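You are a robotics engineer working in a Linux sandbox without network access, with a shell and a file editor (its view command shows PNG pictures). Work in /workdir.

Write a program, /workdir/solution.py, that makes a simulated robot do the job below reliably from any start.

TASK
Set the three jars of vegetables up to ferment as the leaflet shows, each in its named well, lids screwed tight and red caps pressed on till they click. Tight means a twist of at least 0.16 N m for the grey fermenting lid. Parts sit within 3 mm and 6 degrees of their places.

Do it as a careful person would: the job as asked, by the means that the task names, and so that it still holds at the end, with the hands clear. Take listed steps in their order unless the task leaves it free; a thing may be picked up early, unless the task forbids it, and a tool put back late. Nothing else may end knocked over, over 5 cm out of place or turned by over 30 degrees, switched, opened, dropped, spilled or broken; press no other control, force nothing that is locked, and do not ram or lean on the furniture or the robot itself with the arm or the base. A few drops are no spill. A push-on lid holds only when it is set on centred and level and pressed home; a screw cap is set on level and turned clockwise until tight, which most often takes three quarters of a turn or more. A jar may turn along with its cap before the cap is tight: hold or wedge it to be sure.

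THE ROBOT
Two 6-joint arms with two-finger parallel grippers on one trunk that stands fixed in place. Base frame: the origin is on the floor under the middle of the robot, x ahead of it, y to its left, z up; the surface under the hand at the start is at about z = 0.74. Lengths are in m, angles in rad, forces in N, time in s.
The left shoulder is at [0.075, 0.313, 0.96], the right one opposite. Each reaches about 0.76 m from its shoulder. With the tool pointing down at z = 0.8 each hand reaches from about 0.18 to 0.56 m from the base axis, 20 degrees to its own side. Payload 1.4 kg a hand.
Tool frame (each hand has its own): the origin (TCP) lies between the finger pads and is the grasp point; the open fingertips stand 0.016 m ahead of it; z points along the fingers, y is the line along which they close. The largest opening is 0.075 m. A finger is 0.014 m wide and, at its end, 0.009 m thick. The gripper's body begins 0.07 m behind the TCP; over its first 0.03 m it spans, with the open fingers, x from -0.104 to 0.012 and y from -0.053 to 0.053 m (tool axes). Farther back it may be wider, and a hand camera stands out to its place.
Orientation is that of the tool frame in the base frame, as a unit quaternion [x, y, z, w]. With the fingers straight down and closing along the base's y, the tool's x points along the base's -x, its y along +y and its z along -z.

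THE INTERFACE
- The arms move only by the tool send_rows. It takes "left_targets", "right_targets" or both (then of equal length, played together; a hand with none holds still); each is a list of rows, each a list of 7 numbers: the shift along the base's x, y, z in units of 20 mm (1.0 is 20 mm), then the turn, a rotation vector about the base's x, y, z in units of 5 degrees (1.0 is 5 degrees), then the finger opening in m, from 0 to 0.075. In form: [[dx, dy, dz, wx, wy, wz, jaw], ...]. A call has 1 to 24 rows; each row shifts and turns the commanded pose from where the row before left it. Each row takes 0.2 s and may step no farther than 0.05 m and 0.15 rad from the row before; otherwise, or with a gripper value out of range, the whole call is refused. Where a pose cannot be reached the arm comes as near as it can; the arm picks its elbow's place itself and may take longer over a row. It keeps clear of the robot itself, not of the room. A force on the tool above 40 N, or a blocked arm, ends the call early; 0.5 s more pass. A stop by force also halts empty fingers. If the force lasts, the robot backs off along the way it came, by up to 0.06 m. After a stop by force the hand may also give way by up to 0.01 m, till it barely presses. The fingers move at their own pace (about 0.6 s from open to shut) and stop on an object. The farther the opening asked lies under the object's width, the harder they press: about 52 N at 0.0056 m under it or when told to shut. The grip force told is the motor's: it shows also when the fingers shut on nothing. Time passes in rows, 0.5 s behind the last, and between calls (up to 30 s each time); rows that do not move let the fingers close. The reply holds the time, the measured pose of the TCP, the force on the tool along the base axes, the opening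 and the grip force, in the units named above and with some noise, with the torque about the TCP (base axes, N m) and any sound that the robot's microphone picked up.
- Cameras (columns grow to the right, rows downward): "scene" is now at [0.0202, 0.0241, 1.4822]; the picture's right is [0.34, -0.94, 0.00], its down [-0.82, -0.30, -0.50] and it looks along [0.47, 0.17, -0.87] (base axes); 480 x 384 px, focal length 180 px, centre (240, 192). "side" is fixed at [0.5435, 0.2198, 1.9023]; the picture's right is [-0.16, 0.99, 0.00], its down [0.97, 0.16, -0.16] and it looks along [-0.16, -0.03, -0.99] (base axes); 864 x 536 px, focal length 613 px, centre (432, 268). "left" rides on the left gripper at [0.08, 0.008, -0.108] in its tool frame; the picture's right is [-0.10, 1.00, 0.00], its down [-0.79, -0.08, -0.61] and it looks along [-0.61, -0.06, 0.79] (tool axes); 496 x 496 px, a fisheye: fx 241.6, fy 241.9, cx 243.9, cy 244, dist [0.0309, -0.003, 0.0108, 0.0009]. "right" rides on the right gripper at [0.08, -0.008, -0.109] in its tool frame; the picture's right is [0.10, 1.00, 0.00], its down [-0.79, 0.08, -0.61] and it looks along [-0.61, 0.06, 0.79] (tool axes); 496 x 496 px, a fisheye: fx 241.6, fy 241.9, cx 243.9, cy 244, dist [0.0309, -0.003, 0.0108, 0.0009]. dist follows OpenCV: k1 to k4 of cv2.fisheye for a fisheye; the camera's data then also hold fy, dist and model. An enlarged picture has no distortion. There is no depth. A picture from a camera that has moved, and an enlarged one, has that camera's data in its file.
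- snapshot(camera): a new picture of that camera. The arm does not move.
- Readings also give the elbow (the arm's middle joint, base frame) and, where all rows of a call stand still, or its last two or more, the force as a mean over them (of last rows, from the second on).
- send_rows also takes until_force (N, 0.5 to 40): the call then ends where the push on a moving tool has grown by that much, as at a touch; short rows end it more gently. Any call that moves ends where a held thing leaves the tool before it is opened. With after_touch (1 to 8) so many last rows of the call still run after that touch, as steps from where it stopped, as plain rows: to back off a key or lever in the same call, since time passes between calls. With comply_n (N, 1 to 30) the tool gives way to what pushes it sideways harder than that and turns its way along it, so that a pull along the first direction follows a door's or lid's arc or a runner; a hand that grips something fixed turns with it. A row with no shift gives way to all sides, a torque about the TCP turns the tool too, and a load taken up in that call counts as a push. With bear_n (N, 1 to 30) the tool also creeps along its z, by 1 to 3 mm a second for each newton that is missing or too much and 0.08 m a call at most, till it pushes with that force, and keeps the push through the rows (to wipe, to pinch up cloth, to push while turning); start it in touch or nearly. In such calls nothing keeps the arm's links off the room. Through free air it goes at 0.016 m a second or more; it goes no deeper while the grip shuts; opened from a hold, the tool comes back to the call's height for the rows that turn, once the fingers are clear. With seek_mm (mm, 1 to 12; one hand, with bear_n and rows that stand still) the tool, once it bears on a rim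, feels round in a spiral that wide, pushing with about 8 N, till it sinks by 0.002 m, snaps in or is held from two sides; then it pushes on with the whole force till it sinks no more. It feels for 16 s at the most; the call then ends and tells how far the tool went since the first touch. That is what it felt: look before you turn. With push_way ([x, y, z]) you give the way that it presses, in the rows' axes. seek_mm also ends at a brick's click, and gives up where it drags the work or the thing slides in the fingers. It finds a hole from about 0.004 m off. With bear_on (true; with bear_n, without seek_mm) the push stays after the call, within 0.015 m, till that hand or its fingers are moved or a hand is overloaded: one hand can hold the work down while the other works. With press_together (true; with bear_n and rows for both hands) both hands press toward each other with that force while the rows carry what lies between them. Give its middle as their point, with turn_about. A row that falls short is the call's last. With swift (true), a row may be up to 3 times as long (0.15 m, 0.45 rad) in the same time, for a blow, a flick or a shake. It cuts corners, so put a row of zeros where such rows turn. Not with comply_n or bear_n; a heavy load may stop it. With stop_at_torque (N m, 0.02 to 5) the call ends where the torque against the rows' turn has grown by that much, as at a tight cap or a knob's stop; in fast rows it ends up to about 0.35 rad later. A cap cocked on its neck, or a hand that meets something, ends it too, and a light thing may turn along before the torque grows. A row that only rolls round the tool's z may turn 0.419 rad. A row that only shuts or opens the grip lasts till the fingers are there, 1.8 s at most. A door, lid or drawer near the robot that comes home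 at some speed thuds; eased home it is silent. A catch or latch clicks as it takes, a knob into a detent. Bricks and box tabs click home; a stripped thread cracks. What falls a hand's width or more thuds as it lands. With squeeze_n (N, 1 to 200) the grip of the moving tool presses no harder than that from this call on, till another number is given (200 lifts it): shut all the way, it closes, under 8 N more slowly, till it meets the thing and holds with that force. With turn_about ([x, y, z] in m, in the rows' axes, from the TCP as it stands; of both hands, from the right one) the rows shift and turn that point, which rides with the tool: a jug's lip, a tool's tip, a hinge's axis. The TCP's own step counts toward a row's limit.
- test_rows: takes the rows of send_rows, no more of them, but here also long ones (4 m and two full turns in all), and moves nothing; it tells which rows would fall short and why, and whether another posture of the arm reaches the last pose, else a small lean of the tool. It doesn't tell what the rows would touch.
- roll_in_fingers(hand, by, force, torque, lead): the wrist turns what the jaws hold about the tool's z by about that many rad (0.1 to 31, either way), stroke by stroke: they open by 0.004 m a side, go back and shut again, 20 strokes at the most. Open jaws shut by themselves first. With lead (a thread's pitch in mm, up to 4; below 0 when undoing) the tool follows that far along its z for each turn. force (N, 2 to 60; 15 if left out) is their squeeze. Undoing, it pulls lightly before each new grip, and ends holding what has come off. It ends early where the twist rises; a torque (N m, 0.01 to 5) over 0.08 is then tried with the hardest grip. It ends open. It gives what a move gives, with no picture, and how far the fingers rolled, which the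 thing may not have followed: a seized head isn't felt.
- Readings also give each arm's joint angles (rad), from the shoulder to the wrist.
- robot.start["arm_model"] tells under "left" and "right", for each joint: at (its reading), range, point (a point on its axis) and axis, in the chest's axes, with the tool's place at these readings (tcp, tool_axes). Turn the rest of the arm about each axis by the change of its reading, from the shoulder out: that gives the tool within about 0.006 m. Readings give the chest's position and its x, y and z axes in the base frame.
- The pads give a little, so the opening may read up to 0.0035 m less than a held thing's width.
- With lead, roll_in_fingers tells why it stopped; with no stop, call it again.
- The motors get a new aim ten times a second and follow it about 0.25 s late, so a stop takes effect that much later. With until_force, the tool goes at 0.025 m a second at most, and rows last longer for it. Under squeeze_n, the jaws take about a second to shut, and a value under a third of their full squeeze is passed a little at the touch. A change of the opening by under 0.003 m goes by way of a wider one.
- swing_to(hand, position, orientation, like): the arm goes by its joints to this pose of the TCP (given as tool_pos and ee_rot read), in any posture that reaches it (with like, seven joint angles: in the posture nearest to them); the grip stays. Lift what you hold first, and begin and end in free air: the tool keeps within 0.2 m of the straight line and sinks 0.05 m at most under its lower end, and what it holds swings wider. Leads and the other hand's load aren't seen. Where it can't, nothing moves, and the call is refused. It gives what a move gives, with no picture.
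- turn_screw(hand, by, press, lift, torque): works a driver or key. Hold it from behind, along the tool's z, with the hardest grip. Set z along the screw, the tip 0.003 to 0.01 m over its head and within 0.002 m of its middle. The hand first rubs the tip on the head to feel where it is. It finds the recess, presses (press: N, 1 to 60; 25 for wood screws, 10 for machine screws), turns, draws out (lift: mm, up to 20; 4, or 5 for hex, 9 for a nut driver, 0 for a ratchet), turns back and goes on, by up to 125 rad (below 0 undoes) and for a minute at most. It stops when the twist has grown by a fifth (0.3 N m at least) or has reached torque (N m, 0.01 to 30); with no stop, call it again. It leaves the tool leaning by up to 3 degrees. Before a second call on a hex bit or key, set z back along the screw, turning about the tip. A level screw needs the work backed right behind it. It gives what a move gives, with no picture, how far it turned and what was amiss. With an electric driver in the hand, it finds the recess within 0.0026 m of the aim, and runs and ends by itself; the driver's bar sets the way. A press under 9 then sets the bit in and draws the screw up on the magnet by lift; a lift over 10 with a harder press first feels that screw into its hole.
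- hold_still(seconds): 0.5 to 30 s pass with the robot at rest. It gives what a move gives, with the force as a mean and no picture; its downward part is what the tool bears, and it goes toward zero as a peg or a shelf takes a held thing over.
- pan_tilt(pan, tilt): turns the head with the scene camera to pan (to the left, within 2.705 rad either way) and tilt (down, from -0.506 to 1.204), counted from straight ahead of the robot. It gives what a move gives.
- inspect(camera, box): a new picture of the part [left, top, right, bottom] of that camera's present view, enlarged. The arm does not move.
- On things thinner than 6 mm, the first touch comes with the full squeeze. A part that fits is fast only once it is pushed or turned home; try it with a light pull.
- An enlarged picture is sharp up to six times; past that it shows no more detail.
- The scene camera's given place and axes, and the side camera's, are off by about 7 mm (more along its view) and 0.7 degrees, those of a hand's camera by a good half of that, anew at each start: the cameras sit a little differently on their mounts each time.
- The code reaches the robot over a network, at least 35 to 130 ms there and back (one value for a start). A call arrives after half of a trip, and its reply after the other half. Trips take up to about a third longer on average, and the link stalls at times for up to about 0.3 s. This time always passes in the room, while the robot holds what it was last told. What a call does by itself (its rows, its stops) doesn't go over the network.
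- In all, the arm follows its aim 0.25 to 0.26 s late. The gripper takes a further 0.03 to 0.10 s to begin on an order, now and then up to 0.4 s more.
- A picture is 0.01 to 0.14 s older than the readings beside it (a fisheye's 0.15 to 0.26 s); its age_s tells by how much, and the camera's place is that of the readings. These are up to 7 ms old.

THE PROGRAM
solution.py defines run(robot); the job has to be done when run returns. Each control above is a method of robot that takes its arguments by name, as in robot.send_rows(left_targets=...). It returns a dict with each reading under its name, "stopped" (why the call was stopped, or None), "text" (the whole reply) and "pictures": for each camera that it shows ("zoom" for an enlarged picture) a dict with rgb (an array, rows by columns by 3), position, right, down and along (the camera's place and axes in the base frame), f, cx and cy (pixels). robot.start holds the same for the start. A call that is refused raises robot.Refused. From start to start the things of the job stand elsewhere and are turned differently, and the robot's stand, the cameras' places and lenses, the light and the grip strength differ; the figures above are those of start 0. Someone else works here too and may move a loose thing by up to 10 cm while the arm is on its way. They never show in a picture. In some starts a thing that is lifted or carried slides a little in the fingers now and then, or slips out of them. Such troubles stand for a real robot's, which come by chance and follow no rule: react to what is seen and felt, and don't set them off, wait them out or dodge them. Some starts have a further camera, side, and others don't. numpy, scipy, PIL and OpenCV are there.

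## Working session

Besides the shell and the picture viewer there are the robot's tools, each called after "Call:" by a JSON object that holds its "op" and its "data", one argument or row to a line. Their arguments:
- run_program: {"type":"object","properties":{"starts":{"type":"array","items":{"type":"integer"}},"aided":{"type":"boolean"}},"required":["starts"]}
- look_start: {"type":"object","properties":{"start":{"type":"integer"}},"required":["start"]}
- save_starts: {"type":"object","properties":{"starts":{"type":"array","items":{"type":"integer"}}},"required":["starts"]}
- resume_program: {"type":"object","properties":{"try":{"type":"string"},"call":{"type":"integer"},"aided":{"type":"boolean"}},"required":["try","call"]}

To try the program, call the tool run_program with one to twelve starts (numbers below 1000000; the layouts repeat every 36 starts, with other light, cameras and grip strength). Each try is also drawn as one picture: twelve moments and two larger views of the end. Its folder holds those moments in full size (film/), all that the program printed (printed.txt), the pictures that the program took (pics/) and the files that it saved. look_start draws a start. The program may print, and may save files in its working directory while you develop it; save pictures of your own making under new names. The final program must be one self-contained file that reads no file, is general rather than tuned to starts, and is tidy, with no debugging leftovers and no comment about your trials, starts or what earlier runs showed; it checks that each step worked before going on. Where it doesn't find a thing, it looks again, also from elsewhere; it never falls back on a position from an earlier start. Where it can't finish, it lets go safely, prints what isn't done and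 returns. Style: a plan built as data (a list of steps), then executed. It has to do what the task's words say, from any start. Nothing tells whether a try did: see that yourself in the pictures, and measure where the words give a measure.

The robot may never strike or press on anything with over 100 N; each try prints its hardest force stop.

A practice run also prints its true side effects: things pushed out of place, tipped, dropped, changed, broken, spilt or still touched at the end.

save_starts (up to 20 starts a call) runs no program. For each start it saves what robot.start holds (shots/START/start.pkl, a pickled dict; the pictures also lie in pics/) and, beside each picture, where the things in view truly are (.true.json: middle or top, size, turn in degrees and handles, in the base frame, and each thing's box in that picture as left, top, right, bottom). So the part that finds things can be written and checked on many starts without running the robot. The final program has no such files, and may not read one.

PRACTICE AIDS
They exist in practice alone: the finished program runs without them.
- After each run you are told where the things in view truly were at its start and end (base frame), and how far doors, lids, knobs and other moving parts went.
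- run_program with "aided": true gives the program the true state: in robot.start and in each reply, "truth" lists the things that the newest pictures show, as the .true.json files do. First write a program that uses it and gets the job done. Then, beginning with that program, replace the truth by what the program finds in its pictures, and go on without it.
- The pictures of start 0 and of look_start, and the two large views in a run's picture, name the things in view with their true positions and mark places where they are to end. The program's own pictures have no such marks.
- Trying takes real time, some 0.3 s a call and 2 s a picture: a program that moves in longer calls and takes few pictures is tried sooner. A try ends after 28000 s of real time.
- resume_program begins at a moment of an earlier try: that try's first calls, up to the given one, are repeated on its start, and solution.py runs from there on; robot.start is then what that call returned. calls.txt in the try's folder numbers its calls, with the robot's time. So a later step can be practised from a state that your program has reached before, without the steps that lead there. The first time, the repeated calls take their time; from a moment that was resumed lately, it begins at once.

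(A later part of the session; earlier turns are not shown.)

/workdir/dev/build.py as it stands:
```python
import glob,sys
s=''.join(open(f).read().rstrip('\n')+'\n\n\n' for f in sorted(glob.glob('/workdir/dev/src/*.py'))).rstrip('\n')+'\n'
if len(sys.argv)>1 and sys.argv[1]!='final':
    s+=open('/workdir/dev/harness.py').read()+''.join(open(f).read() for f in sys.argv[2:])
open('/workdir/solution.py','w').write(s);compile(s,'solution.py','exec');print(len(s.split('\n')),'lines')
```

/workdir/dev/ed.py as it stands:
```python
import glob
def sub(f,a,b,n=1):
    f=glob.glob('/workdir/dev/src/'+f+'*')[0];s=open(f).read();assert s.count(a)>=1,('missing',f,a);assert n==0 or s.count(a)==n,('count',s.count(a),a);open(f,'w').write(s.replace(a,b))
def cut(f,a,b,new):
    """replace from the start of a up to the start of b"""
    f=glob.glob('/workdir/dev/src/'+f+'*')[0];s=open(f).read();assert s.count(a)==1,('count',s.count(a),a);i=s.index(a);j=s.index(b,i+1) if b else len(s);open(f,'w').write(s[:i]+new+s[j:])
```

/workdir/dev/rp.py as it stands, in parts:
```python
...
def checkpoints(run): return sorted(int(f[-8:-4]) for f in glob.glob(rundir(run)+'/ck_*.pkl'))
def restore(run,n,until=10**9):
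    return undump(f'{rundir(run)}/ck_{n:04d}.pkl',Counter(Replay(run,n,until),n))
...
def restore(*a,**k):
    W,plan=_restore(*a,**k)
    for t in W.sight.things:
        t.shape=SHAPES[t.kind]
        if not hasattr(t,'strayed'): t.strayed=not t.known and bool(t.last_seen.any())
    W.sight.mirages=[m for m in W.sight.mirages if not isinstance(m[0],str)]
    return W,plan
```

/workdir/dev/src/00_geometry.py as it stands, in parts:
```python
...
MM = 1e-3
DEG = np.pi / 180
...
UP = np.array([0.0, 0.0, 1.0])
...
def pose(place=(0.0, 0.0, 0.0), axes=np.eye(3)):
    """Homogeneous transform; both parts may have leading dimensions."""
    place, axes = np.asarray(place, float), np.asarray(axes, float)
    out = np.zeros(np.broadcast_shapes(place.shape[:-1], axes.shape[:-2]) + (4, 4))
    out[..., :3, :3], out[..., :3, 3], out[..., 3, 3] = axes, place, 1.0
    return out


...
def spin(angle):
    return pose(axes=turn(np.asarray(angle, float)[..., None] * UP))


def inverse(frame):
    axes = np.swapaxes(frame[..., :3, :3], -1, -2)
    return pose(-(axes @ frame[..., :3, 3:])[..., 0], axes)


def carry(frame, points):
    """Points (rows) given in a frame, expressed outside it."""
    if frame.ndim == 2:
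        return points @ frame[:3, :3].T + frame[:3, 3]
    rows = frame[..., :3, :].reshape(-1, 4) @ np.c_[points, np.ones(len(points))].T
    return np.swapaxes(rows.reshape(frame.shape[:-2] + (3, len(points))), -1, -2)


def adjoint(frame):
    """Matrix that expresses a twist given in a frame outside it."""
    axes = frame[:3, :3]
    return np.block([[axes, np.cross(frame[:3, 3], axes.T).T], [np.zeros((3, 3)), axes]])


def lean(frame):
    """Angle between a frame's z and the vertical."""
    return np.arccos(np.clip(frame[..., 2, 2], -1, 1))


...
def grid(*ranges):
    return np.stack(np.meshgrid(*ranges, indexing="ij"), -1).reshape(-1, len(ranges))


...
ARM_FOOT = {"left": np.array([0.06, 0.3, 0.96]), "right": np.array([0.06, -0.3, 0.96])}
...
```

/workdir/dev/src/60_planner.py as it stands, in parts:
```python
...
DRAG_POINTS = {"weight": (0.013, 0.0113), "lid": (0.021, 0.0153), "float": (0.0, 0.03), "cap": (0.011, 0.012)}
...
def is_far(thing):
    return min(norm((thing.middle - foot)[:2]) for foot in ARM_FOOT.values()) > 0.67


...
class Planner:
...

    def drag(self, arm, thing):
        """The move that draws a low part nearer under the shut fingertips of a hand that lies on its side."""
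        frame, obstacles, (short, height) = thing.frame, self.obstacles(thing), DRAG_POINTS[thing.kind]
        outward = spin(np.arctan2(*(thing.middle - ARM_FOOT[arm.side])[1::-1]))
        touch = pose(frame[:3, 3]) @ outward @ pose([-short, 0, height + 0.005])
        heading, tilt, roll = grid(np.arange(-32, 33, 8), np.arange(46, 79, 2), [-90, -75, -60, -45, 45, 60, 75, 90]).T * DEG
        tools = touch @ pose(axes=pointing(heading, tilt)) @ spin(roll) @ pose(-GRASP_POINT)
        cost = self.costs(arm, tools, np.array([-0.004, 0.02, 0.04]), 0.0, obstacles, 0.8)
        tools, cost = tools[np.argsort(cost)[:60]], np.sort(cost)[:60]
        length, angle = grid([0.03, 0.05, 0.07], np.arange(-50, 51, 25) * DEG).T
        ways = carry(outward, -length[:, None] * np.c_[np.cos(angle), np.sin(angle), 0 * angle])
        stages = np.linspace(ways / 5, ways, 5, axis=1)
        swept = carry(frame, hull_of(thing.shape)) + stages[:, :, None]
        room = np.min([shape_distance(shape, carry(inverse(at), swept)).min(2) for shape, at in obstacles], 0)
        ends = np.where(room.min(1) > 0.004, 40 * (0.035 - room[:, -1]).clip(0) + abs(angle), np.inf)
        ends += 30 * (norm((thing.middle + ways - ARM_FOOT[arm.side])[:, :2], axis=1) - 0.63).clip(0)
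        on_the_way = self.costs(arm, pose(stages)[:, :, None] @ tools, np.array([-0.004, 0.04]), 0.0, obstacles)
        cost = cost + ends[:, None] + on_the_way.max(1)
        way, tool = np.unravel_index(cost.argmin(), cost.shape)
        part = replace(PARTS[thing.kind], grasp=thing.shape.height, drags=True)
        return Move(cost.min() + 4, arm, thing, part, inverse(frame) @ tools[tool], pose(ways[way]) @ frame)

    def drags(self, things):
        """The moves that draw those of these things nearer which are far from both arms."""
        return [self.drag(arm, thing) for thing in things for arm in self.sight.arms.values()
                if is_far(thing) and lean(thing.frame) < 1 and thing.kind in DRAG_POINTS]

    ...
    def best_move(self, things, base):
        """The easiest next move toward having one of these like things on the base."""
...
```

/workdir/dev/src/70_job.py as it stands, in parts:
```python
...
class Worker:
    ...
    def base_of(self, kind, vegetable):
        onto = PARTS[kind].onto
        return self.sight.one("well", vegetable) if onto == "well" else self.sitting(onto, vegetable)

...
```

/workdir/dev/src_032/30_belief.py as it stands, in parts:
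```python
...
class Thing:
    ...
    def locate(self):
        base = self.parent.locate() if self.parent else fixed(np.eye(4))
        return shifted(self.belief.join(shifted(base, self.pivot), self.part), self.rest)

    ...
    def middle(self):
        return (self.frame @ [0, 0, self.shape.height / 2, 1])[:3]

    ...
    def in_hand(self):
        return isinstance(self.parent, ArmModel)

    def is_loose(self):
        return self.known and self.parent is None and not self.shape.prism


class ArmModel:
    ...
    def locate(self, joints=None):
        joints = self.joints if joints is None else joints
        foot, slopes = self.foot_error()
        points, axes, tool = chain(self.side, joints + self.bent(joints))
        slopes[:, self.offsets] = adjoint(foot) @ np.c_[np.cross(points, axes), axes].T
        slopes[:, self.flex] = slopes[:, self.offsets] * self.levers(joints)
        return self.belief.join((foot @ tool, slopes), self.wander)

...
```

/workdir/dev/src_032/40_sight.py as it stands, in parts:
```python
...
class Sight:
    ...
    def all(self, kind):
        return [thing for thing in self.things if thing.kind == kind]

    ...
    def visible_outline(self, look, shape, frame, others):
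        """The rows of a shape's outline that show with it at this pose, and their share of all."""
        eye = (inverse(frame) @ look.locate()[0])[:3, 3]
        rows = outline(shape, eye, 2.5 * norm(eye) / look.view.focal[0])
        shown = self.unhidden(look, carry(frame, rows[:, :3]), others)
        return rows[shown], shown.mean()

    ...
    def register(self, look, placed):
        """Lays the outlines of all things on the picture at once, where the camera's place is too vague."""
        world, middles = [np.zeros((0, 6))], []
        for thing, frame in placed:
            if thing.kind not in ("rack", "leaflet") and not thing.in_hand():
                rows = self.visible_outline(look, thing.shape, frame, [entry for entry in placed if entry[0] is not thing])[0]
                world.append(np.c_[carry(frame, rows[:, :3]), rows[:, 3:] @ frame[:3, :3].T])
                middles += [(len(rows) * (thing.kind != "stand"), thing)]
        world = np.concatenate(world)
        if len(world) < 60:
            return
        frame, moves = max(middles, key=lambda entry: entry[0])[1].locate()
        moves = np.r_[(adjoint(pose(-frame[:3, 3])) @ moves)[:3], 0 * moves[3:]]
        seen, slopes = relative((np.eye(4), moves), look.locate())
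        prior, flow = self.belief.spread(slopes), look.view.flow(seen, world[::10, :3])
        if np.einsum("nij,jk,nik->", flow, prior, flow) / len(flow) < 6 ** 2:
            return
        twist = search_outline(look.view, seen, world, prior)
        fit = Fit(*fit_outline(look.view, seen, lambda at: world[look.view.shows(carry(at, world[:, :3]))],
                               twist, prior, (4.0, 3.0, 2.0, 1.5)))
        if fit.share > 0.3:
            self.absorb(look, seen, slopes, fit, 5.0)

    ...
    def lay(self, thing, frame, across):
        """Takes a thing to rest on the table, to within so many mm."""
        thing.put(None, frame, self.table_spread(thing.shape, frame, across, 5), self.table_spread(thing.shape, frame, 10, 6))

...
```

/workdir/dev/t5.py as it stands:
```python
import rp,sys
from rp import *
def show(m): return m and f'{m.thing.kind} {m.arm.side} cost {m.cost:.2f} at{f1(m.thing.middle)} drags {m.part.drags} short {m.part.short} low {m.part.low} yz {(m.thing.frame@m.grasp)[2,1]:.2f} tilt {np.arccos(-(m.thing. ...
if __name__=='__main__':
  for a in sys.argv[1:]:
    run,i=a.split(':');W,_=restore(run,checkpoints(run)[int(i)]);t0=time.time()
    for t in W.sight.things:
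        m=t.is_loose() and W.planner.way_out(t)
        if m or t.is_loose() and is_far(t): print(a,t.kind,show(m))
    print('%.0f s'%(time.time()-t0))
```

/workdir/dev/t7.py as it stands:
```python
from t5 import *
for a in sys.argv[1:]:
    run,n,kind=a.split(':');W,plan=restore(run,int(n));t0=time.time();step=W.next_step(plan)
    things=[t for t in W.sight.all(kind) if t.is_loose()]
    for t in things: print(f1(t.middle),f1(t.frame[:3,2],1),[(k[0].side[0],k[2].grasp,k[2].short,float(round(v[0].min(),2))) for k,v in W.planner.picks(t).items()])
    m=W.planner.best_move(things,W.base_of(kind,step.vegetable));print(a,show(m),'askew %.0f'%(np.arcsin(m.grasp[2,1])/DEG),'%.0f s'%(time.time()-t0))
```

```bash
cd /workdir/dev; python - <<'E'
from ed import *
cut('60','    def drag(self, arm, thing)','        heading, tilt, roll = grid(np.arange(-32','''    def drag(self, arm, thing):
        """The move that draws a part nearer under the shut fingertips of a hand on its side; one that lies, lengthwise."""
        frame, obstacles = thing.frame, self.obstacles(thing)
        outward = spin(np.arctan2(*(thing.middle - ARM_FOOT[arm.side])[1::-1]))
        if lean(frame) < 1:
            short, height = DRAG_POINTS[thing.kind]
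            touch = pose(frame[:3, 3]) @ outward @ pose([-short, 0, height + 0.008])
            angles = np.arange(-50, 51, 25) * DEG
        else:
            radius, bottom, top = np.array(thing.shape.bodies[-1]) * MM
            touch = pose(carry(frame, (bottom + top) / 2 * UP) + (radius + 0.008) * UP) @ outward
            along = (inverse(outward) @ frame)[:2, 2]
            angles = [np.arctan2(*(along * np.sign(along[0]))[::-1])]
''')
sub('60','length, angle = grid([0.03, 0.05, 0.07], np.arange(-50, 51, 25) * DEG).T','length, angle = grid([0.03, 0.05, 0.07], angles).T')
sub('60','np.array([-0.004, 0.02, 0.04])','np.array([-0.006, 0.02, 0.04])')
sub('60','np.array([-0.004, 0.04])','np.array([-0.006, 0.04])')
sub('60','''                if is_far(thing) and lean(thing.frame) < 1 and thing.kind in DRAG_POINTS]''','''                if is_far(thing) and (thing.kind in DRAG_POINTS if lean(thing.frame) < 1 else thing.kind in ("airlock", "float"))
                and lean(thing.frame) < 1.75]''')
cut('40','        world, middles = [np.zeros((0, 6))], []','        moves = np.r_[(adjoint(pose(-frame','''        outlines = {}
        for thing, frame in placed:
            if thing.kind not in ("rack", "leaflet") and not thing.in_hand():
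                rows = self.visible_outline(look, thing.shape, frame, [entry for entry in placed if entry[0] is not thing])[0]
                outlines[thing] = np.c_[carry(frame, rows[:, :3]), rows[:, 3:] @ frame[:3, :3].T]
        world = np.concatenate([np.zeros((0, 6)), *outlines.values()])
        if len(world) < 60 or sum(len(rows) > 10 for rows in outlines.values()) < 2:
            return
        frame, moves = max(outlines, key=lambda thing: len(outlines[thing]) * (thing.kind != "stand")).locate()
''')
E
cat > t9.py <<'E'
from t5 import *
W,plan=restore('032_start12',221);t=[t for t in W.sight.all('lid') if norm(t.middle[:2]-[.365,.617])<.02][0];W.sight.lay(t,pose([.784,.367,.74]),3)
print(show(W.planner.best_move([t],W.base_of('lid','kraut'))))
W,plan=restore('031_start25',checkpoints('031_start25')[-12]);ts=[t for t in W.sight.all('float') if t.is_loose()]
print(show(W.planner.best_move(ts,W.base_of('float','carrot'))))
E
python t9.py; python t7.py 031_start22:471:airlock;  python t5.py 032_start19:1 032_start22:1
```

```text
lid left cost 4.14 at[784.0 367.0 753.9] drags False short 0.005 low False yz 0.00 tilt 58 to [430.0 430.0 740.0] j [0.1 1.4 0.7 -0.0 -0.1 0.1]
float right cost 3.45 at[678.7 36.0 755.0] drags False short 0.005 low False yz -0.00 tilt 54 to [425.0 65.0 740.0] j [0.5 1.3 0.8 0.1 0.0 0.1]
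[766.4 -156.1 757.1] [0.8 -0.6 -0.0] [('l', 0.054, 0.0, inf), ('l', 0.009, 0.0, inf), ('l', 0.058, 0.0, inf), ('r', 0.054, 0.0, inf), ('r', 0.009, 0.0, inf), ('r', 0.058, 0.0, inf)]
031_start22:471:airlock airlock right cost 7.78 at[766.4 -156.1 757.1] drags True short 0.0 low False yz -0.83 tilt 74 to [713.0 -120.8 757.1] j [0.1 1.4 0.9 -0.4 0.5 -1.2] askew -34 0 s
032_start19:1 cap cap right cost 5.61 at[728.6 -29.4 746.0] drags True short 0.0 low False yz -0.61 tilt 60 to [663.7 -55.6 740.0] j [0.4 1.3 0.9 -0.1 0.3 -0.9]
4 s
032_start22:1 float None
032_start22:1 airlock airlock right cost 8.31 at[766.2 -159.1 757.2] drags True short 0.0 low False yz 0.79 tilt 66 to [712.5 -124.2 757.1] j [0.2 1.4 0.9 -0.2 -0.1 1.1]
3 s
```

```bash
cd /workdir/dev; python build.py dev; cp ../solution.py code033.py
```

```text
2618 lines
```

Call:
{"op": "run_program", "data": {
  "starts": [9,22,55,61,48,51,45,58],
  "aided": true
}}

```text
start 9: the program ran to its end; ended at 1156 s after 715 calls; force stops 0; side effects: none; picture: runs/033_start9/film.png
truly, at the start (base frame, m): fermenting jar stand middle [0.482, 0.117, 0.754], turned -89.0 degrees; kraut jar middle [0.748, 0.387, 0.792], turned 84.0 degrees; stoneware weight middle [0.388, 0.282, 0.755], turned 90.0 degrees; clear airlock middle [0.607, 0.147, 0.774], turned -28.0 degrees; yellow airlock float middle [0.576, 0.096, 0.755], turned 84.0 degrees; beet jar middle [0.536, 0.366, 0.792], turned -84.0 degrees; stoneware weight middle [0.579, 0.275, 0.755], turned -59.0 degrees; clear airlock middle [0.797, -0.182, 0.774], turned -80.0 degrees; yellow airlock float middle [0.527, -0.22, 0.755], turned 117.0 degrees; carrot jar middle [0.632, 0.375, 0.792], turned 86.0 degrees; stoneware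 weight middle [0.419, 0.592, 0.755], turned -129.0 degrees; clear airlock middle [0.578, -0.399, 0.774], turned 151.0 degrees; yellow airlock float middle [0.392, -0.327, 0.755], turned 135.0 degrees; grey fermenting lid middle [0.518, 0.586, 0.754], turned 103.0 degrees; red airlock cap middle [0.733, -0.185, 0.746], turned 105.0 degrees; grey fermenting lid middle [0.476, -0.14, 0.754], turned -14.0 degrees
truly, at the end (base frame, m): fermenting jar stand middle [0.482, 0.117, 0.754], turned -89.0 degrees; kraut jar middle [0.481, 0.219, 0.802], turned 26.0 degrees; stoneware weight middle [0.481, 0.018, 0.837], turned 23.0 degrees; clear airlock middle [0.481, 0.219, 0.889], turned -30.0 degrees; yellow airlock float middle [0.481, 0.219, 0.895], turned 154.0 degrees; beet jar middle [0.481, 0.119, 0.802], turned -139.0 degrees; stoneware weight middle [0.48, 0.219, 0.837], turned -93.0 degrees; clear airlock middle [0.836, -0.168, 0.757], turned 48.0 degrees; yellow airlock float middle [0.483, 0.118, 0.895], turned 150.0 degrees; carrot jar middle [0.482, 0.017, 0.802], turned 23.0 degrees; stoneware weight middle [0.481, 0.119, 0.837], turned 144.0 degrees; clear airlock middle [0.481, 0.118, 0.889], turned -153.0 degrees; yellow airlock float middle [0.392, -0.327, 0.755], turned 135.0 degrees; grey fermenting lid middle [0.481, 0.219, 0.856], turned 36.0 degrees; red airlock cap middle [0.481, 0.219, 0.92], turned 164.0 degrees; grey fermenting lid middle [0.481, 0.119, 0.856], turned -16.0 degrees
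undone 3

start 22: the program ran to its end; ended at 1151 s after 707 calls; force stops 0; side effects: none; picture: runs/033_start22/film.png
truly, at the start (base frame, m): fermenting jar stand middle [0.369, 0.174, 0.754], turned 85.0 degrees; kraut jar middle [0.472, 0.453, 0.792], turned 85.0 degrees; stoneware weight middle [0.393, 0.596, 0.755], turned 25.0 degrees; clear airlock middle [0.659, -0.134, 0.757], turned -83.0 degrees; yellow airlock float middle [0.513, -0.3, 0.755], turned -106.0 degrees; beet jar middle [0.523, 0.35, 0.792], turned -93.0 degrees; stoneware weight middle [0.362, 0.444, 0.755], turned -108.0 degrees; clear airlock middle [0.372, -0.364, 0.774], turned 21.0 degrees; yellow airlock float middle [0.724, -0.216, 0.755], turned -76.0 degrees; carrot jar middle [0.519, 0.574, 0.792], turned -20.0 degrees; stoneware weight middle [0.574, 0.47, 0.755], turned 154.0 degrees; clear airlock middle [0.765, -0.154, 0.757], turned -123.0 degrees; yellow airlock float middle [0.583, 0.036, 0.755], turned -172.0 degrees; grey fermenting lid middle [0.523, 0.239, 0.754], turned 2.0 degrees; red airlock cap middle [0.436, -0.171, 0.746], turned -79.0 degrees; grey fermenting lid middle [0.495, 0.143, 0.754], turned -60.0 degrees
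truly, at the end (base frame, m): fermenting jar stand middle [0.368, 0.174, 0.754], turned 85.0 degrees; kraut jar middle [0.359, 0.076, 0.802], turned 9.0 degrees; stoneware weight middle [0.358, 0.078, 0.837], turned -72.0 degrees; clear airlock middle [0.368, 0.175, 0.889], turned -64.0 degrees; yellow airlock float middle [0.513, -0.3, 0.755], turned -106.0 degrees; beet jar middle [0.368, 0.175, 0.802], turned -140.0 degrees; stoneware weight middle [0.368, 0.176, 0.837], turned -176.0 degrees; clear airlock middle [0.359, 0.076, 0.889], turned 86.0 degrees; yellow airlock float middle [0.36, 0.077, 0.895], turned -33.0 degrees; carrot jar middle [0.376, 0.275, 0.802], turned -88.0 degrees; stoneware weight middle [0.375, 0.276, 0.837], turned 106.0 degrees; clear airlock middle [0.72, -0.127, 0.757], turned -123.0 degrees; yellow airlock float middle [0.367, 0.174, 0.895], turned -167.0 degrees; grey fermenting lid middle [0.368, 0.175, 0.856], turned -54.0 degrees; red airlock cap middle [0.368, 0.175, 0.92], turned -42.0 degrees; grey fermenting lid middle [0.376, 0.275, 0.856], turned -47.0 degrees
undone 3

start 55: the program ran to its end; ended at 1129 s after 660 calls; force stops 0; side effects: none; picture: runs/033_start55/film.png
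truly, at the start (base frame, m): fermenting jar stand middle [0.349, 0.26, 0.754], turned -84.0 degrees; kraut jar middle [0.52, 0.509, 0.792], turned 72.0 degrees; stoneware weight middle [0.375, 0.587, 0.755], turned -23.0 degrees; clear airlock middle [0.33, -0.185, 0.774], turned 84.0 degrees; yellow airlock float middle [0.371, -0.102, 0.755], turned 37.0 degrees; beet jar middle [0.498, 0.646, 0.792], turned -60.0 degrees; stoneware weight middle [0.345, 0.513, 0.755], turned 164.0 degrees; clear airlock middle [0.571, -0.24, 0.774], turned 172.0 degrees; yellow airlock float middle [0.288, -0.115, 0.755], turned -151.0 degrees; carrot jar middle [0.67, 0.568, 0.792], turned -104.0 degrees; stoneware weight middle [0.262, 0.603, 0.755], turned 34.0 degrees; clear airlock middle [0.421, -0.12, 0.774], turned 177.0 degrees; yellow airlock float middle [0.317, -0.232, 0.755], turned -3.0 degrees; grey fermenting lid middle [0.479, 0.349, 0.754], turned 99.0 degrees; red airlock cap middle [0.342, -0.035, 0.746], turned 24.0 degrees; grey fermenting lid middle [0.46, 0.138, 0.754], turned -98.0 degrees
truly, at the end (base frame, m): fermenting jar stand middle [0.349, 0.26, 0.754], turned -84.0 degrees; kraut jar middle [0.338, 0.36, 0.802], turned 117.0 degrees; stoneware weight middle [0.357, 0.162, 0.837], turned -123.0 degrees; clear airlock middle [0.347, 0.261, 0.889], turned 137.0 degrees; yellow airlock float middle [0.349, 0.261, 0.895], turned 82.0 degrees; beet jar middle [0.348, 0.261, 0.802], turned -138.0 degrees; stoneware weight middle [0.347, 0.262, 0.837], turned 88.0 degrees; clear airlock middle [0.358, 0.161, 0.889], turned -137.0 degrees; yellow airlock float middle [0.339, 0.361, 0.895], turned -84.0 degrees; carrot jar middle [0.358, 0.161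, 0.802], turned -170.0 degrees; stoneware weight middle [0.337, 0.36, 0.837], turned -59.0 degrees; clear airlock middle [0.338, 0.36, 0.889], turned -120.0 degrees; yellow airlock float middle [0.357, 0.161, 0.895], turned 36.0 degrees; grey fermenting lid middle [0.348, 0.261, 0.856], turned 46.0 degrees; red airlock cap middle [0.338, 0.36, 0.92], turned 80.0 degrees; grey fermenting lid middle [0.358, 0.161, 0.856], turned -171.0 degrees
undone 0

start 61: the program ran to its end; ended at 1058 s after 639 calls; force stops 0; side effects: none; picture: runs/033_start61/film.png
truly, at the start (base frame, m): fermenting jar stand middle [0.343, 0.307, 0.754], turned -92.0 degrees; kraut jar middle [0.483, 0.794, 0.792], turned 114.0 degrees; stoneware weight middle [0.358, 0.51, 0.755], turned -157.0 degrees; clear airlock middle [0.467, 0.042, 0.774], turned 70.0 degrees; yellow airlock float middle [0.679, 0.04, 0.755], turned 140.0 degrees; beet jar middle [0.341, 0.703, 0.792], turned 166.0 degrees; stoneware weight middle [0.573, 0.732, 0.755], turned 132.0 degrees; clear airlock middle [0.669, -0.02, 0.774], turned -85.0 degrees; yellow airlock float middle [0.295, -0.114, 0.755], turned -7.0 degrees; carrot jar middle [0.571, 0.62, 0.792], turned -89.0 degrees; stoneware weight middle [0.373, 0.58, 0.755], turned 104.0 degrees; clear airlock middle [0.351, -0.056, 0.774], turned -79.0 degrees; yellow airlock float middle [0.42, -0.152, 0.755], turned 98.0 degrees; grey fermenting lid middle [0.467, 0.44, 0.754], turned -179.0 degrees; red airlock cap middle [0.325, 0.07, 0.746], turned -2.0 degrees; grey fermenting lid middle [0.533, 0.349, 0.754], turned -93.0 degrees
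truly, at the end (base frame, m): fermenting jar stand middle [0.343, 0.306, 0.754], turned -92.0 degrees; kraut jar middle [0.347, 0.408, 0.802], turned 66.0 degrees; clear airlock middle [0.344, 0.308, 0.889], turned 104.0 degrees; yellow airlock float middle [0.347, 0.407, 0.895], turned 153.0 degrees; beet jar middle [0.344, 0.308, 0.802], turned 86.0 degrees; stoneware weight middle [0.337, 0.208, 0.837], turned 50.0 degrees; clear airlock middle [0.339, 0.207, 0.889], turned -64.0 degrees; yellow airlock float middle [0.345, 0.307, 0.895], turned 54.0 degrees; carrot jar middle [0.338, 0.207, 0.802], turned -167.0 degrees; stoneware weight middle [0.346, 0.407, 0.837], turned 56.0 degrees; clear airlock middle [0.346, 0.408, 0.889], turned -8.0 degrees; yellow airlock float middle [0.338, 0.206, 0.895], turned 130.0 degrees; grey fermenting lid middle [0.338, 0.207, 0.856], turned 86.0 degrees; red airlock cap middle [0.346, 0.408, 0.92], turned 60.0 degrees; grey fermenting lid middle [0.347, 0.408, 0.856], turned -104.0 degrees; red airlock cap middle [0.339, 0.207, 0.92], turned 20.0 degrees
undone 0

start 48: the program ran to its end; ended at 1113 s after 642 calls; force stops 0; side effects: none; picture: runs/033_start48/film.png
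truly, at the start (base frame, m): fermenting jar stand middle [0.397, 0.183, 0.754], turned -69.0 degrees; kraut jar middle [0.678, 0.562, 0.792], turned 103.0 degrees; stoneware weight middle [0.433, 0.447, 0.755], turned -96.0 degrees; clear airlock middle [0.569, -0.011, 0.774], turned 93.0 degrees; yellow airlock float middle [0.347, -0.284, 0.755], turned -101.0 degrees; beet jar middle [0.505, 0.44, 0.792], turned -99.0 degrees; stoneware weight middle [0.487, 0.622, 0.755], turned -82.0 degrees; clear airlock middle [0.378, -0.127, 0.774], turned -175.0 degrees; yellow airlock float middle [0.558, 0.098, 0.755], turned -65.0 degrees; carrot jar middle [0.593, 0.394, 0.792], turned 1.0 degrees; stoneware weight middle [0.417, 0.382, 0.755], turned -176.0 degrees; clear airlock middle [0.44, -0.113, 0.774], turned 75.0 degrees; yellow airlock float middle [0.427, -0.236, 0.755], turned 113.0 degrees; grey fermenting lid middle [0.415, 0.541, 0.754], turned -113.0 degrees; red airlock cap middle [0.579, 0.197, 0.746], turned -160.0 degrees; grey fermenting lid middle [0.782, 0.373, 0.754], turned 28.0 degrees
truly, at the end (base frame, m): fermenting jar stand middle [0.397, 0.183, 0.754], turned -69.0 degrees; kraut jar middle [0.363, 0.277, 0.802], turned -20.0 degrees; stoneware weight middle [0.363, 0.278, 0.837], turned -174.0 degrees; clear airlock middle [0.43, 0.091, 0.889], turned 76.0 degrees; yellow airlock float middle [0.429, 0.09, 0.895], turned -56.0 degrees; beet jar middle [0.396, 0.185, 0.802], turned -162.0 degrees; stoneware weight middle [0.431, 0.091, 0.837], turned 158.0 degrees; clear airlock middle [0.363, 0.277, 0.889], turned -118.0 degrees; yellow airlock float middle [0.365, 0.277, 0.895], turned -47.0 degrees; carrot jar middle [0.43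, 0.091, 0.802], turned -90.0 degrees; stoneware weight middle [0.396, 0.186, 0.837], turned 124.0 degrees; clear airlock middle [0.396, 0.185, 0.889], turned 104.0 degrees; yellow airlock float middle [0.395, 0.185, 0.895], turned 148.0 degrees; grey fermenting lid middle [0.363, 0.277, 0.856], turned 164.0 degrees; red airlock cap middle [0.363, 0.277, 0.92], turned -152.0 degrees; grey fermenting lid middle [0.396, 0.185, 0.856], turned 5.0 degrees
undone 0

start 51: the program ran to its end; ended at 1584 s after 916 calls; force stops 0; side effects: none; picture: runs/033_start51/film.png
truly, at the start (base frame, m): fermenting jar stand middle [0.424, 0.257, 0.754], turned -92.0 degrees; kraut jar middle [0.416, 0.545, 0.792], turned -159.0 degrees; stoneware weight middle [0.41, 0.467, 0.755], turned -93.0 degrees; clear airlock middle [0.697, -0.043, 0.774], turned -133.0 degrees; yellow airlock float middle [0.585, -0.177, 0.755], turned -121.0 degrees; beet jar middle [0.576, 0.465, 0.792], turned 150.0 degrees; stoneware weight middle [0.492, 0.527, 0.755], turned -2.0 degrees; clear airlock middle [0.713, -0.17, 0.774], turned -147.0 degrees; yellow airlock float middle [0.639, -0.129, 0.755], turned 24.0 degrees; carrot jar middle [0.762, 0.562, 0.792], turned -21.0 degrees; stoneware weight middle [0.452, 0.669, 0.755], turned -156.0 degrees; clear airlock middle [0.353, -0.007, 0.774], turned -138.0 degrees; yellow airlock float middle [0.398, 0.056, 0.755], turned -171.0 degrees; grey fermenting lid middle [0.557, 0.353, 0.754], turned -20.0 degrees; red airlock cap middle [0.33, 0.242, 0.746], turned 73.0 degrees; grey fermenting lid middle [0.53, 0.182, 0.754], turned -153.0 degrees
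truly, at the end (base frame, m): fermenting jar stand middle [0.423, 0.257, 0.754], turned -92.0 degrees; kraut jar middle [0.425, 0.357, 0.802], turned 150.0 degrees; stoneware weight middle [0.424, 0.357, 0.837], turned -134.0 degrees; clear airlock middle [0.421, 0.26, 0.889], turned -107.0 degrees; yellow airlock float middle [0.423, 0.26, 0.895], turned -83.0 degrees; beet jar middle [0.421, 0.259, 0.802], turned 100.0 degrees; stoneware weight middle [0.422, 0.26, 0.837], turned -62.0 degrees; clear airlock middle [0.425, 0.356, 0.889], turned -90.0 degrees; yellow airlock float middle [0.639, -0.129, 0.755], turned 24.0 degrees; carrot jar middle [0.42, 0.159, 0.802], turned -87.0 degrees; stoneware weight middle [0.421, 0.161, 0.837], turned 116.0 degrees; clear airlock middle [0.318, 0.06, 0.757], turned -156.0 degrees; yellow airlock float middle [0.426, 0.357, 0.895], turned -126.0 degrees; grey fermenting lid middle [0.421, 0.259, 0.856], turned -103.0 degrees; red airlock cap middle [0.421, 0.26, 0.92], turned -176.0 degrees; grey fermenting lid middle [0.42, 0.159, 0.856], turned 114.0 degrees
undone 3

start 45: the program ran to its end; ended at 1261 s after 750 calls; force stops 0; side effects: none; picture: runs/033_start45/film.png
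truly, at the start (base frame, m): fermenting jar stand middle [0.482, 0.117, 0.754], turned -89.0 degrees; kraut jar middle [0.748, 0.387, 0.792], turned 84.0 degrees; stoneware weight middle [0.388, 0.282, 0.755], turned 90.0 degrees; clear airlock middle [0.607, 0.147, 0.774], turned -28.0 degrees; yellow airlock float middle [0.576, 0.096, 0.755], turned 84.0 degrees; beet jar middle [0.536, 0.366, 0.792], turned -84.0 degrees; stoneware weight middle [0.579, 0.275, 0.755], turned -59.0 degrees; clear airlock middle [0.797, -0.182, 0.774], turned -80.0 degrees; yellow airlock float middle [0.527, -0.22, 0.755], turned 117.0 degrees; carrot jar middle [0.632, 0.375, 0.792], turned 86.0 degrees; stoneware weight middle [0.419, 0.592, 0.755], turned -129.0 degrees; clear airlock middle [0.578, -0.399, 0.774], turned 151.0 degrees; yellow airlock float middle [0.392, -0.327, 0.755], turned 135.0 degrees; grey fermenting lid middle [0.518, 0.586, 0.754], turned 103.0 degrees; red airlock cap middle [0.733, -0.185, 0.746], turned 105.0 degrees; grey fermenting lid middle [0.476, -0.14, 0.754], turned -14.0 degrees
truly, at the end (base frame, m): fermenting jar stand middle [0.482, 0.117, 0.754], turned -89.0 degrees; kraut jar middle [0.481, 0.219, 0.802], turned 29.0 degrees; stoneware weight middle [0.483, 0.017, 0.837], turned 19.0 degrees; clear airlock middle [0.481, 0.218, 0.889], turned -30.0 degrees; yellow airlock float middle [0.482, 0.219, 0.895], turned 66.0 degrees; beet jar middle [0.483, 0.119, 0.802], turned -140.0 degrees; stoneware weight middle [0.48, 0.218, 0.837], turned -86.0 degrees; clear airlock middle [0.856, -0.105, 0.757], turned -87.0 degrees; yellow airlock float middle [0.485, 0.119, 0.895], turned 148.0 degrees; carrot jar middle [0.482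, 0.018, 0.802], turned 19.0 degrees; stoneware weight middle [0.483, 0.119, 0.837], turned 142.0 degrees; clear airlock middle [0.484, 0.119, 0.889], turned -175.0 degrees; yellow airlock float middle [0.402, -0.415, 0.755], turned 136.0 degrees; grey fermenting lid middle [0.481, 0.219, 0.856], turned 34.0 degrees; red airlock cap middle [0.481, 0.218, 0.92], turned 164.0 degrees; grey fermenting lid middle [0.483, 0.119, 0.856], turned -15.0 degrees
undone 3

start 58: the program ran to its end; ended at 1416 s after 876 calls; force stops 0; side effects: none; picture: runs/033_start58/film.png
truly, at the start (base frame, m): fermenting jar stand middle [0.369, 0.174, 0.754], turned 85.0 degrees; kraut jar middle [0.472, 0.453, 0.792], turned 85.0 degrees; stoneware weight middle [0.393, 0.596, 0.755], turned 25.0 degrees; clear airlock middle [0.659, -0.134, 0.757], turned -83.0 degrees; yellow airlock float middle [0.513, -0.3, 0.755], turned -106.0 degrees; beet jar middle [0.523, 0.35, 0.792], turned -93.0 degrees; stoneware weight middle [0.362, 0.444, 0.755], turned -108.0 degrees; clear airlock middle [0.372, -0.364, 0.774], turned 21.0 degrees; yellow airlock float middle [0.724, -0.216, 0.755], turned -76.0 degrees; carrot jar middle [0.519, 0.574, 0.792], turned -20.0 degrees; stoneware weight middle [0.574, 0.47, 0.755], turned 154.0 degrees; clear airlock middle [0.765, -0.154, 0.757], turned -123.0 degrees; yellow airlock float middle [0.583, 0.036, 0.755], turned -172.0 degrees; grey fermenting lid middle [0.523, 0.239, 0.754], turned 2.0 degrees; red airlock cap middle [0.436, -0.171, 0.746], turned -79.0 degrees; grey fermenting lid middle [0.495, 0.143, 0.754], turned -60.0 degrees
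truly, at the end (base frame, m): fermenting jar stand middle [0.369, 0.174, 0.754], turned 85.0 degrees; kraut jar middle [0.36, 0.074, 0.802], turned -5.0 degrees; stoneware weight middle [0.37, 0.176, 0.837], turned -64.0 degrees; clear airlock middle [0.369, 0.176, 0.889], turned -79.0 degrees; yellow airlock float middle [0.36, 0.073, 0.895], turned -54.0 degrees; beet jar middle [0.37, 0.176, 0.802], turned -146.0 degrees; stoneware weight middle [0.36, 0.076, 0.837], turned 138.0 degrees; clear airlock middle [0.36, 0.074, 0.889], turned 84.0 degrees; yellow airlock float middle [0.724, -0.216, 0.755], turned -76.0 degrees; carrot jar middle [0.379, 0.275, 0.802], turned -69.0 degrees; stoneware weight middle [0.379, 0.276, 0.837], turned 105.0 degrees; clear airlock middle [0.753, -0.128, 0.757], turned -137.0 degrees; yellow airlock float middle [0.369, 0.176, 0.895], turned -159.0 degrees; grey fermenting lid middle [0.36, 0.074, 0.856], turned -99.0 degrees; red airlock cap middle [0.436, -0.171, 0.746], turned -79.0 degrees; grey fermenting lid middle [0.37, 0.176, 0.856], turned -65.0 degrees
undone 3
```

```bash
cd /workdir/dev; python sm.py 033 | grep -v "within reach.*" | sed "s/ at \['.*\]//" | cut -c1-170; grep -H "DRAG\|PICK airlock" ../runs/033_start{9,45,22,58,51}/log.txt | cut -c12-170
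```

```text
== 033_start9
   make room  try 0 call 13 | Hindered('the fingers shut to 0.0000 m on the airlock')
      LOSE airlock [801.5 -188.2 774.0]
      SURVEY missing ['airlock']
   UNDONE ['airlock for the carrot', 'float for the carrot', 'cap for the carrot'] calls 715 cpu 160 wall 1434
== 033_start22
      SURVEY missing ['airlock', 'airlock']
   lid kraut  try 0 call 217 | Trouble('one airlock is not where it was')
   UNDONE ['airlock for the carrot', 'float for the carrot', 'cap for the carrot'] calls 707 cpu 191 wall 1459
== 033_start45
   make room  try 0 call 13 | Hindered('the right arm does not reach')
   make room  try 1 call 58 | Hindered('the fingers shut to 0.0000 m on the airlock')
      LOSE airlock [786.9 -186.9 773.9]
      SURVEY missing ['airlock']
      LOSE float [382.3 -332.2 755.0]
   float beet  try 0 call 630 | Moved('the float is not where it was')
   float beet  try 1 call 637 | Moved('the float does not rest as it seemed to')
   END beet jar est[1.3 1.7 0.7]
   UNDONE ['airlock for the carrot', 'float for the carrot', 'cap for the carrot'] calls 750 cpu 189 wall 1537
== 033_start48
   UNDONE [] calls 642 cpu 120 wall 1349
== 033_start51
      TEXT 334 heard: thud
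      TEXT 334 stopped in row 12 (left hand): the held thing left the tool; the commanded pose is now the measured one
   airlock kraut  try 0 call 325 | Hindered('the left arm was stopped: stopped in row 12 (left hand): the held thing left the tool; the commanded pose is now the measured
      LOSE airlock [422.0 106.2 919.4]
      SURVEY missing ['airlock']
   airlock carrot  try 0 call 510 | Trouble('no airlock is to be seen')
      SURVEY missing ['airlock']
   airlock carrot  try 1 call 520 | Trouble('no airlock is to be seen')
      SURVEY missing ['airlock']
   airlock carrot  try 2 call 598 | Trouble('no airlock is to be seen')
      SURVEY missing ['airlock']
   airlock carrot  try 3 call 609 | Trouble('no airlock is to be seen')
      SURVEY missing ['airlock']
   airlock carrot  try 4 call 617 | Trouble('no airlock is to be seen')
      SURVEY missing ['airlock']
   airlock carrot  try 5 call 695 | Trouble('no airlock is to be seen')
      SURVEY missing ['airlock']
   airlock carrot  try 6 call 706 | Trouble('no airlock is to be seen')
      SURVEY missing ['airlock']
   airlock carrot  try 7 call 714 | Trouble('no airlock is to be seen')
      SURVEY missing ['airlock']
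      SURVEY missing ['airlock']
   END kraut float est[2.0 0.3 0.1] true[1.0 1.0 6.0] t0
   END beet jar est[-1.9 2.2 0.6]
   END carrot weight est[0.2 5.7 -0.4] true[1.0 2.0 35.0] t0
   UNDONE ['airlock for the carrot', 'float for the carrot', 'cap for the carrot'] calls 916 cpu 345 wall 1931
== 033_start55
      LOSE jar [515.2 508.7 792.5]
   jar kraut  try 0 call 36 | Moved('the jar is not where it was')
      TEXT 57 stopped in row 14 (left hand): the held thing left the tool; the commanded pose is now the measured one
   jar kraut  try 1 call 48 | Hindered('the left arm was stopped: stopped in row 14 (left hand): the held thing left the tool; the commanded pose is now the measured one'
      LOSE jar [450.1 475.3 852.1]
   END beet jar est[-1.1 1.9 0.5] | float est[2.0 -0.1 0.3] true[2.0 0.0 6.0] t0
   UNDONE [] calls 660 cpu 132 wall 1394
== 033_start58
      SURVEY missing ['airlock', 'airlock']
   make room  try 0 call 58 | Hindered('the fingers shut to 0.0000 m on the airlock')
      LOSE jar [459.8 461.5 792.5]
   jar kraut  try 0 call 97 | Moved('the jar is not where it was')
   jar carrot  try 0 call 152 | Trouble('the jar has turned in the fingers')
      LOSE jar [366.3 280.0 843.7]
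      SURVEY missing ['jar']
      LOSE jar [389.6 274.9 796.8]
   jar carrot  try 1 call 185 | Trouble('the jar is not where it was')
      SURVEY missing ['jar']
   jar carrot  try 2 call 206 | Hindered('the left arm did not get where it should')
      LOSE jar [365.1 256.5 796.9]
   jar carrot  try 3 call 223 | Trouble('the jar is not where it was')
      SURVEY missing ['jar']
   jar carrot  try 4 call 308 | Trouble('no jar is to be seen')
      SURVEY missing ['jar']
   END beet jar est[1.0 1.9 0.8]
   END carrot jar est[2.0 1.8 0.5]
   UNDONE ['airlock for the carrot', 'float for the carrot', 'cap for the carrot'] calls 876 cpu 271 wall 1739
== 033_start61
   airlock kraut  try 0 call 344 | Trouble('one airlock is not where it was')
   END kraut jar est[1.1 2.1 0.7]
   END beet jar est[1.9 1.7 0.6]
   UNDONE [] calls 639 cpu 123 wall 1310
_start9/log.txt:PICK airlock right at[801.4 -187.5 774.0] cost 4.39 tilt 72 short 0.005 place ('[480.0 305.0 740.0]', '[0.0 0.0 1.0]')
_start9/log.txt:PICK airlock left at[611.4 142.4 773.8] cost 0.43 tilt 25 short 0.0 place False
_start9/log.txt:PICK airlock right at[580.9 -404.7 774.0] cost 2.76 tilt 40 short 0.0 place False
_start45/log.txt:PICK airlock right at[787.5 -185.7 774.0] cost 2.70 tilt 66 short 0.005 place ('[376.7 161.2 740.0]', '[0.0 0.0 1.0]')
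_start45/log.txt:PICK airlock right at[786.9 -186.8 773.9] cost 4.75 tilt 72 short 0.005 place ('[376.7 161.2 740.0]', '[0.0 0.0 1.0]')
_start45/log.txt:PICK airlock left at[598.1 144.2 773.7] cost 0.43 tilt 25 short 0.0 place False
_start45/log.txt:PICK airlock right at[567.9 -403.4 774.0] cost 1.85 tilt 25 short 0.0 place ('[376.7 101.2 740.0]', '[0.0 0.0 1.0]')
_start45/log.txt:PICK airlock left at[377.6 102.2 774.1] cost 0.17 tilt 15 short 0.0 place False
_start22/log.txt:DRAG airlock right at[766.9 -159.3 757.2] cost 8.37 way [-25.1 16.4 0.0]
_start22/log.txt:DRAGGED to [745.4 -145.1 757.4]
_start22/log.txt:PICK airlock right at[372.7 -370.5 774.0] cost 0.38 tilt 20 short 0.0 place False
_start22/log.txt:PICK airlock right at[659.5 -139.3 757.3] cost 3.20 tilt 133 short 0.0 place False
_start22/log.txt:PICK airlock left at[504.1 368.3 774.0] cost 0.02 tilt 15 short 0.0 place False
_start22/log.txt:DRAG airlock right at[744.0 -147.2 757.2] cost 7.30 way [-25.2 16.3 0.0]
_start22/log.txt:DRAGGED to [720.2 -133.4 757.4]
_start58/log.txt:PICK airlock right at[765.3 -146.0 757.3] cost 8.13 tilt 132 short 0.0 place False
_start58/log.txt:DRAG airlock right at[773.9 -131.1 757.3] cost 12.81 way [-21.2 21.2 0.0]
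_start58/log.txt:DRAGGED to [749.5 -117.0 758.0]
_start58/log.txt:PICK airlock right at[366.2 -349.7 774.0] cost 0.27 tilt 20 short 0.0 place False
_start58/log.txt:PICK airlock right at[651.4 -115.2 757.1] cost 3.20 tilt 133 short 0.0 place False
_start58/log.txt:PICK airlock left at[443.5 432.4 774.0] cost 0.02 tilt 15 short 0.0 place False
_start51/log.txt:PICK airlock left at[356.7 -6.2 773.8] cost 0.01 tilt 15 short 0.0 place False
_start51/log.txt:PICK airlock right at[717.2 -172.7 774.1] cost 2.15 tilt 50 short 0.0 place ('[530.0 105.0 740.0]', '[0.0 0.0 1.0]')
_start51/log.txt:PICK airlock left at[532.0 104.6 774.2] cost 0.01 tilt 15 short 0.0 place False
_start51/log.txt:PICK airlock right at[701.1 -45.3 773.9] cost 2.36 tilt 55 short 0.0 place ('[500.0 45.0 740.0]', '[0.0 0.0 1.0]')
_start51/log.txt:PICK airlock left at[501.0 45.9 774.0] cost 0.01 tilt 15 short 0.0 place False
```

```bash
cd /workdir/dev; wc -l src/*.py; ls; ls /workdir/runs | tail -30
```

```text
   164 src/00_geometry.py
   207 src/10_shapes.py
   154 src/20_view.py
   173 src/30_belief.py
   536 src/40_sight.py
   166 src/50_arm.py
   448 src/60_planner.py
   596 src/70_job.py
  2444 total
__pycache__
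a1.py
a2.py
a3.py
b1.py
b2.py
ba.pkl
base.py
build.py
c1.py
c2.py
c3.py
c4.py
ck.py
code028.py
code029.py
code030.py
code031.py
code032.py
code033.py
e1.py
e2.py
e9.py
ed.py
f1.py
furn0.pkl
furn1.pkl
furn10.pkl
furn11.pkl
furn12.pkl
furn13.pkl
furn14.pkl
furn15.pkl
furn16.pkl
furn17.pkl
furn2.pkl
furn3.pkl
furn4.pkl
furn5.pkl
furn6.pkl
furn7.pkl
furn8.pkl
furn9.pkl
g1.py
g2.py
g3.py
g4.py
h1.py
harness.py
harness_old.py
j1.py
j2.py
j3.py
k1.py
k2.py
k3.py
k4.py
kin0.py
l1.py
l2.py
l3.py
l4.py
lf.py
lib.py
m.png
m2.png
montage.py
o1.txt
o2.txt
ov
p1.py
p2.py
p3.py
pnp0.pkl
pnp006.pkl
pnp4.pkl
probe1.py
q1.py
q2.py
q3.py
q4.py
r1.py
r2.py
r3.sh
rec.py
reg.pkl
rests
rp.py
s1.py
s9.py
sm.py
sm2.py
smoke.py
src
src_032
src_before_drag
src_before_handover
st1.py
t1.py
t2.py
t3.py
t4.py
t5.py
t6.py
t7.py
t8.py
t9.py
topple.py
topple2.py
truth.py
truths.pkl
truths.py
tw.py
v1.py
vis0.py
x1.py
x2.py
x3.py
z1.py
030_start149
030_start186
030_start222
030_start43
030_start46
030_start79
031_start18
031_start19
031_start20
031_start21
031_start22
031_start23
031_start24
031_start25
032_start12
032_start15
032_start19
032_start20
032_start21
032_start22
032_start25
032_start9
033_start22
033_start45
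033_start48
033_start51
033_start55
033_start58
033_start61
033_start9
```

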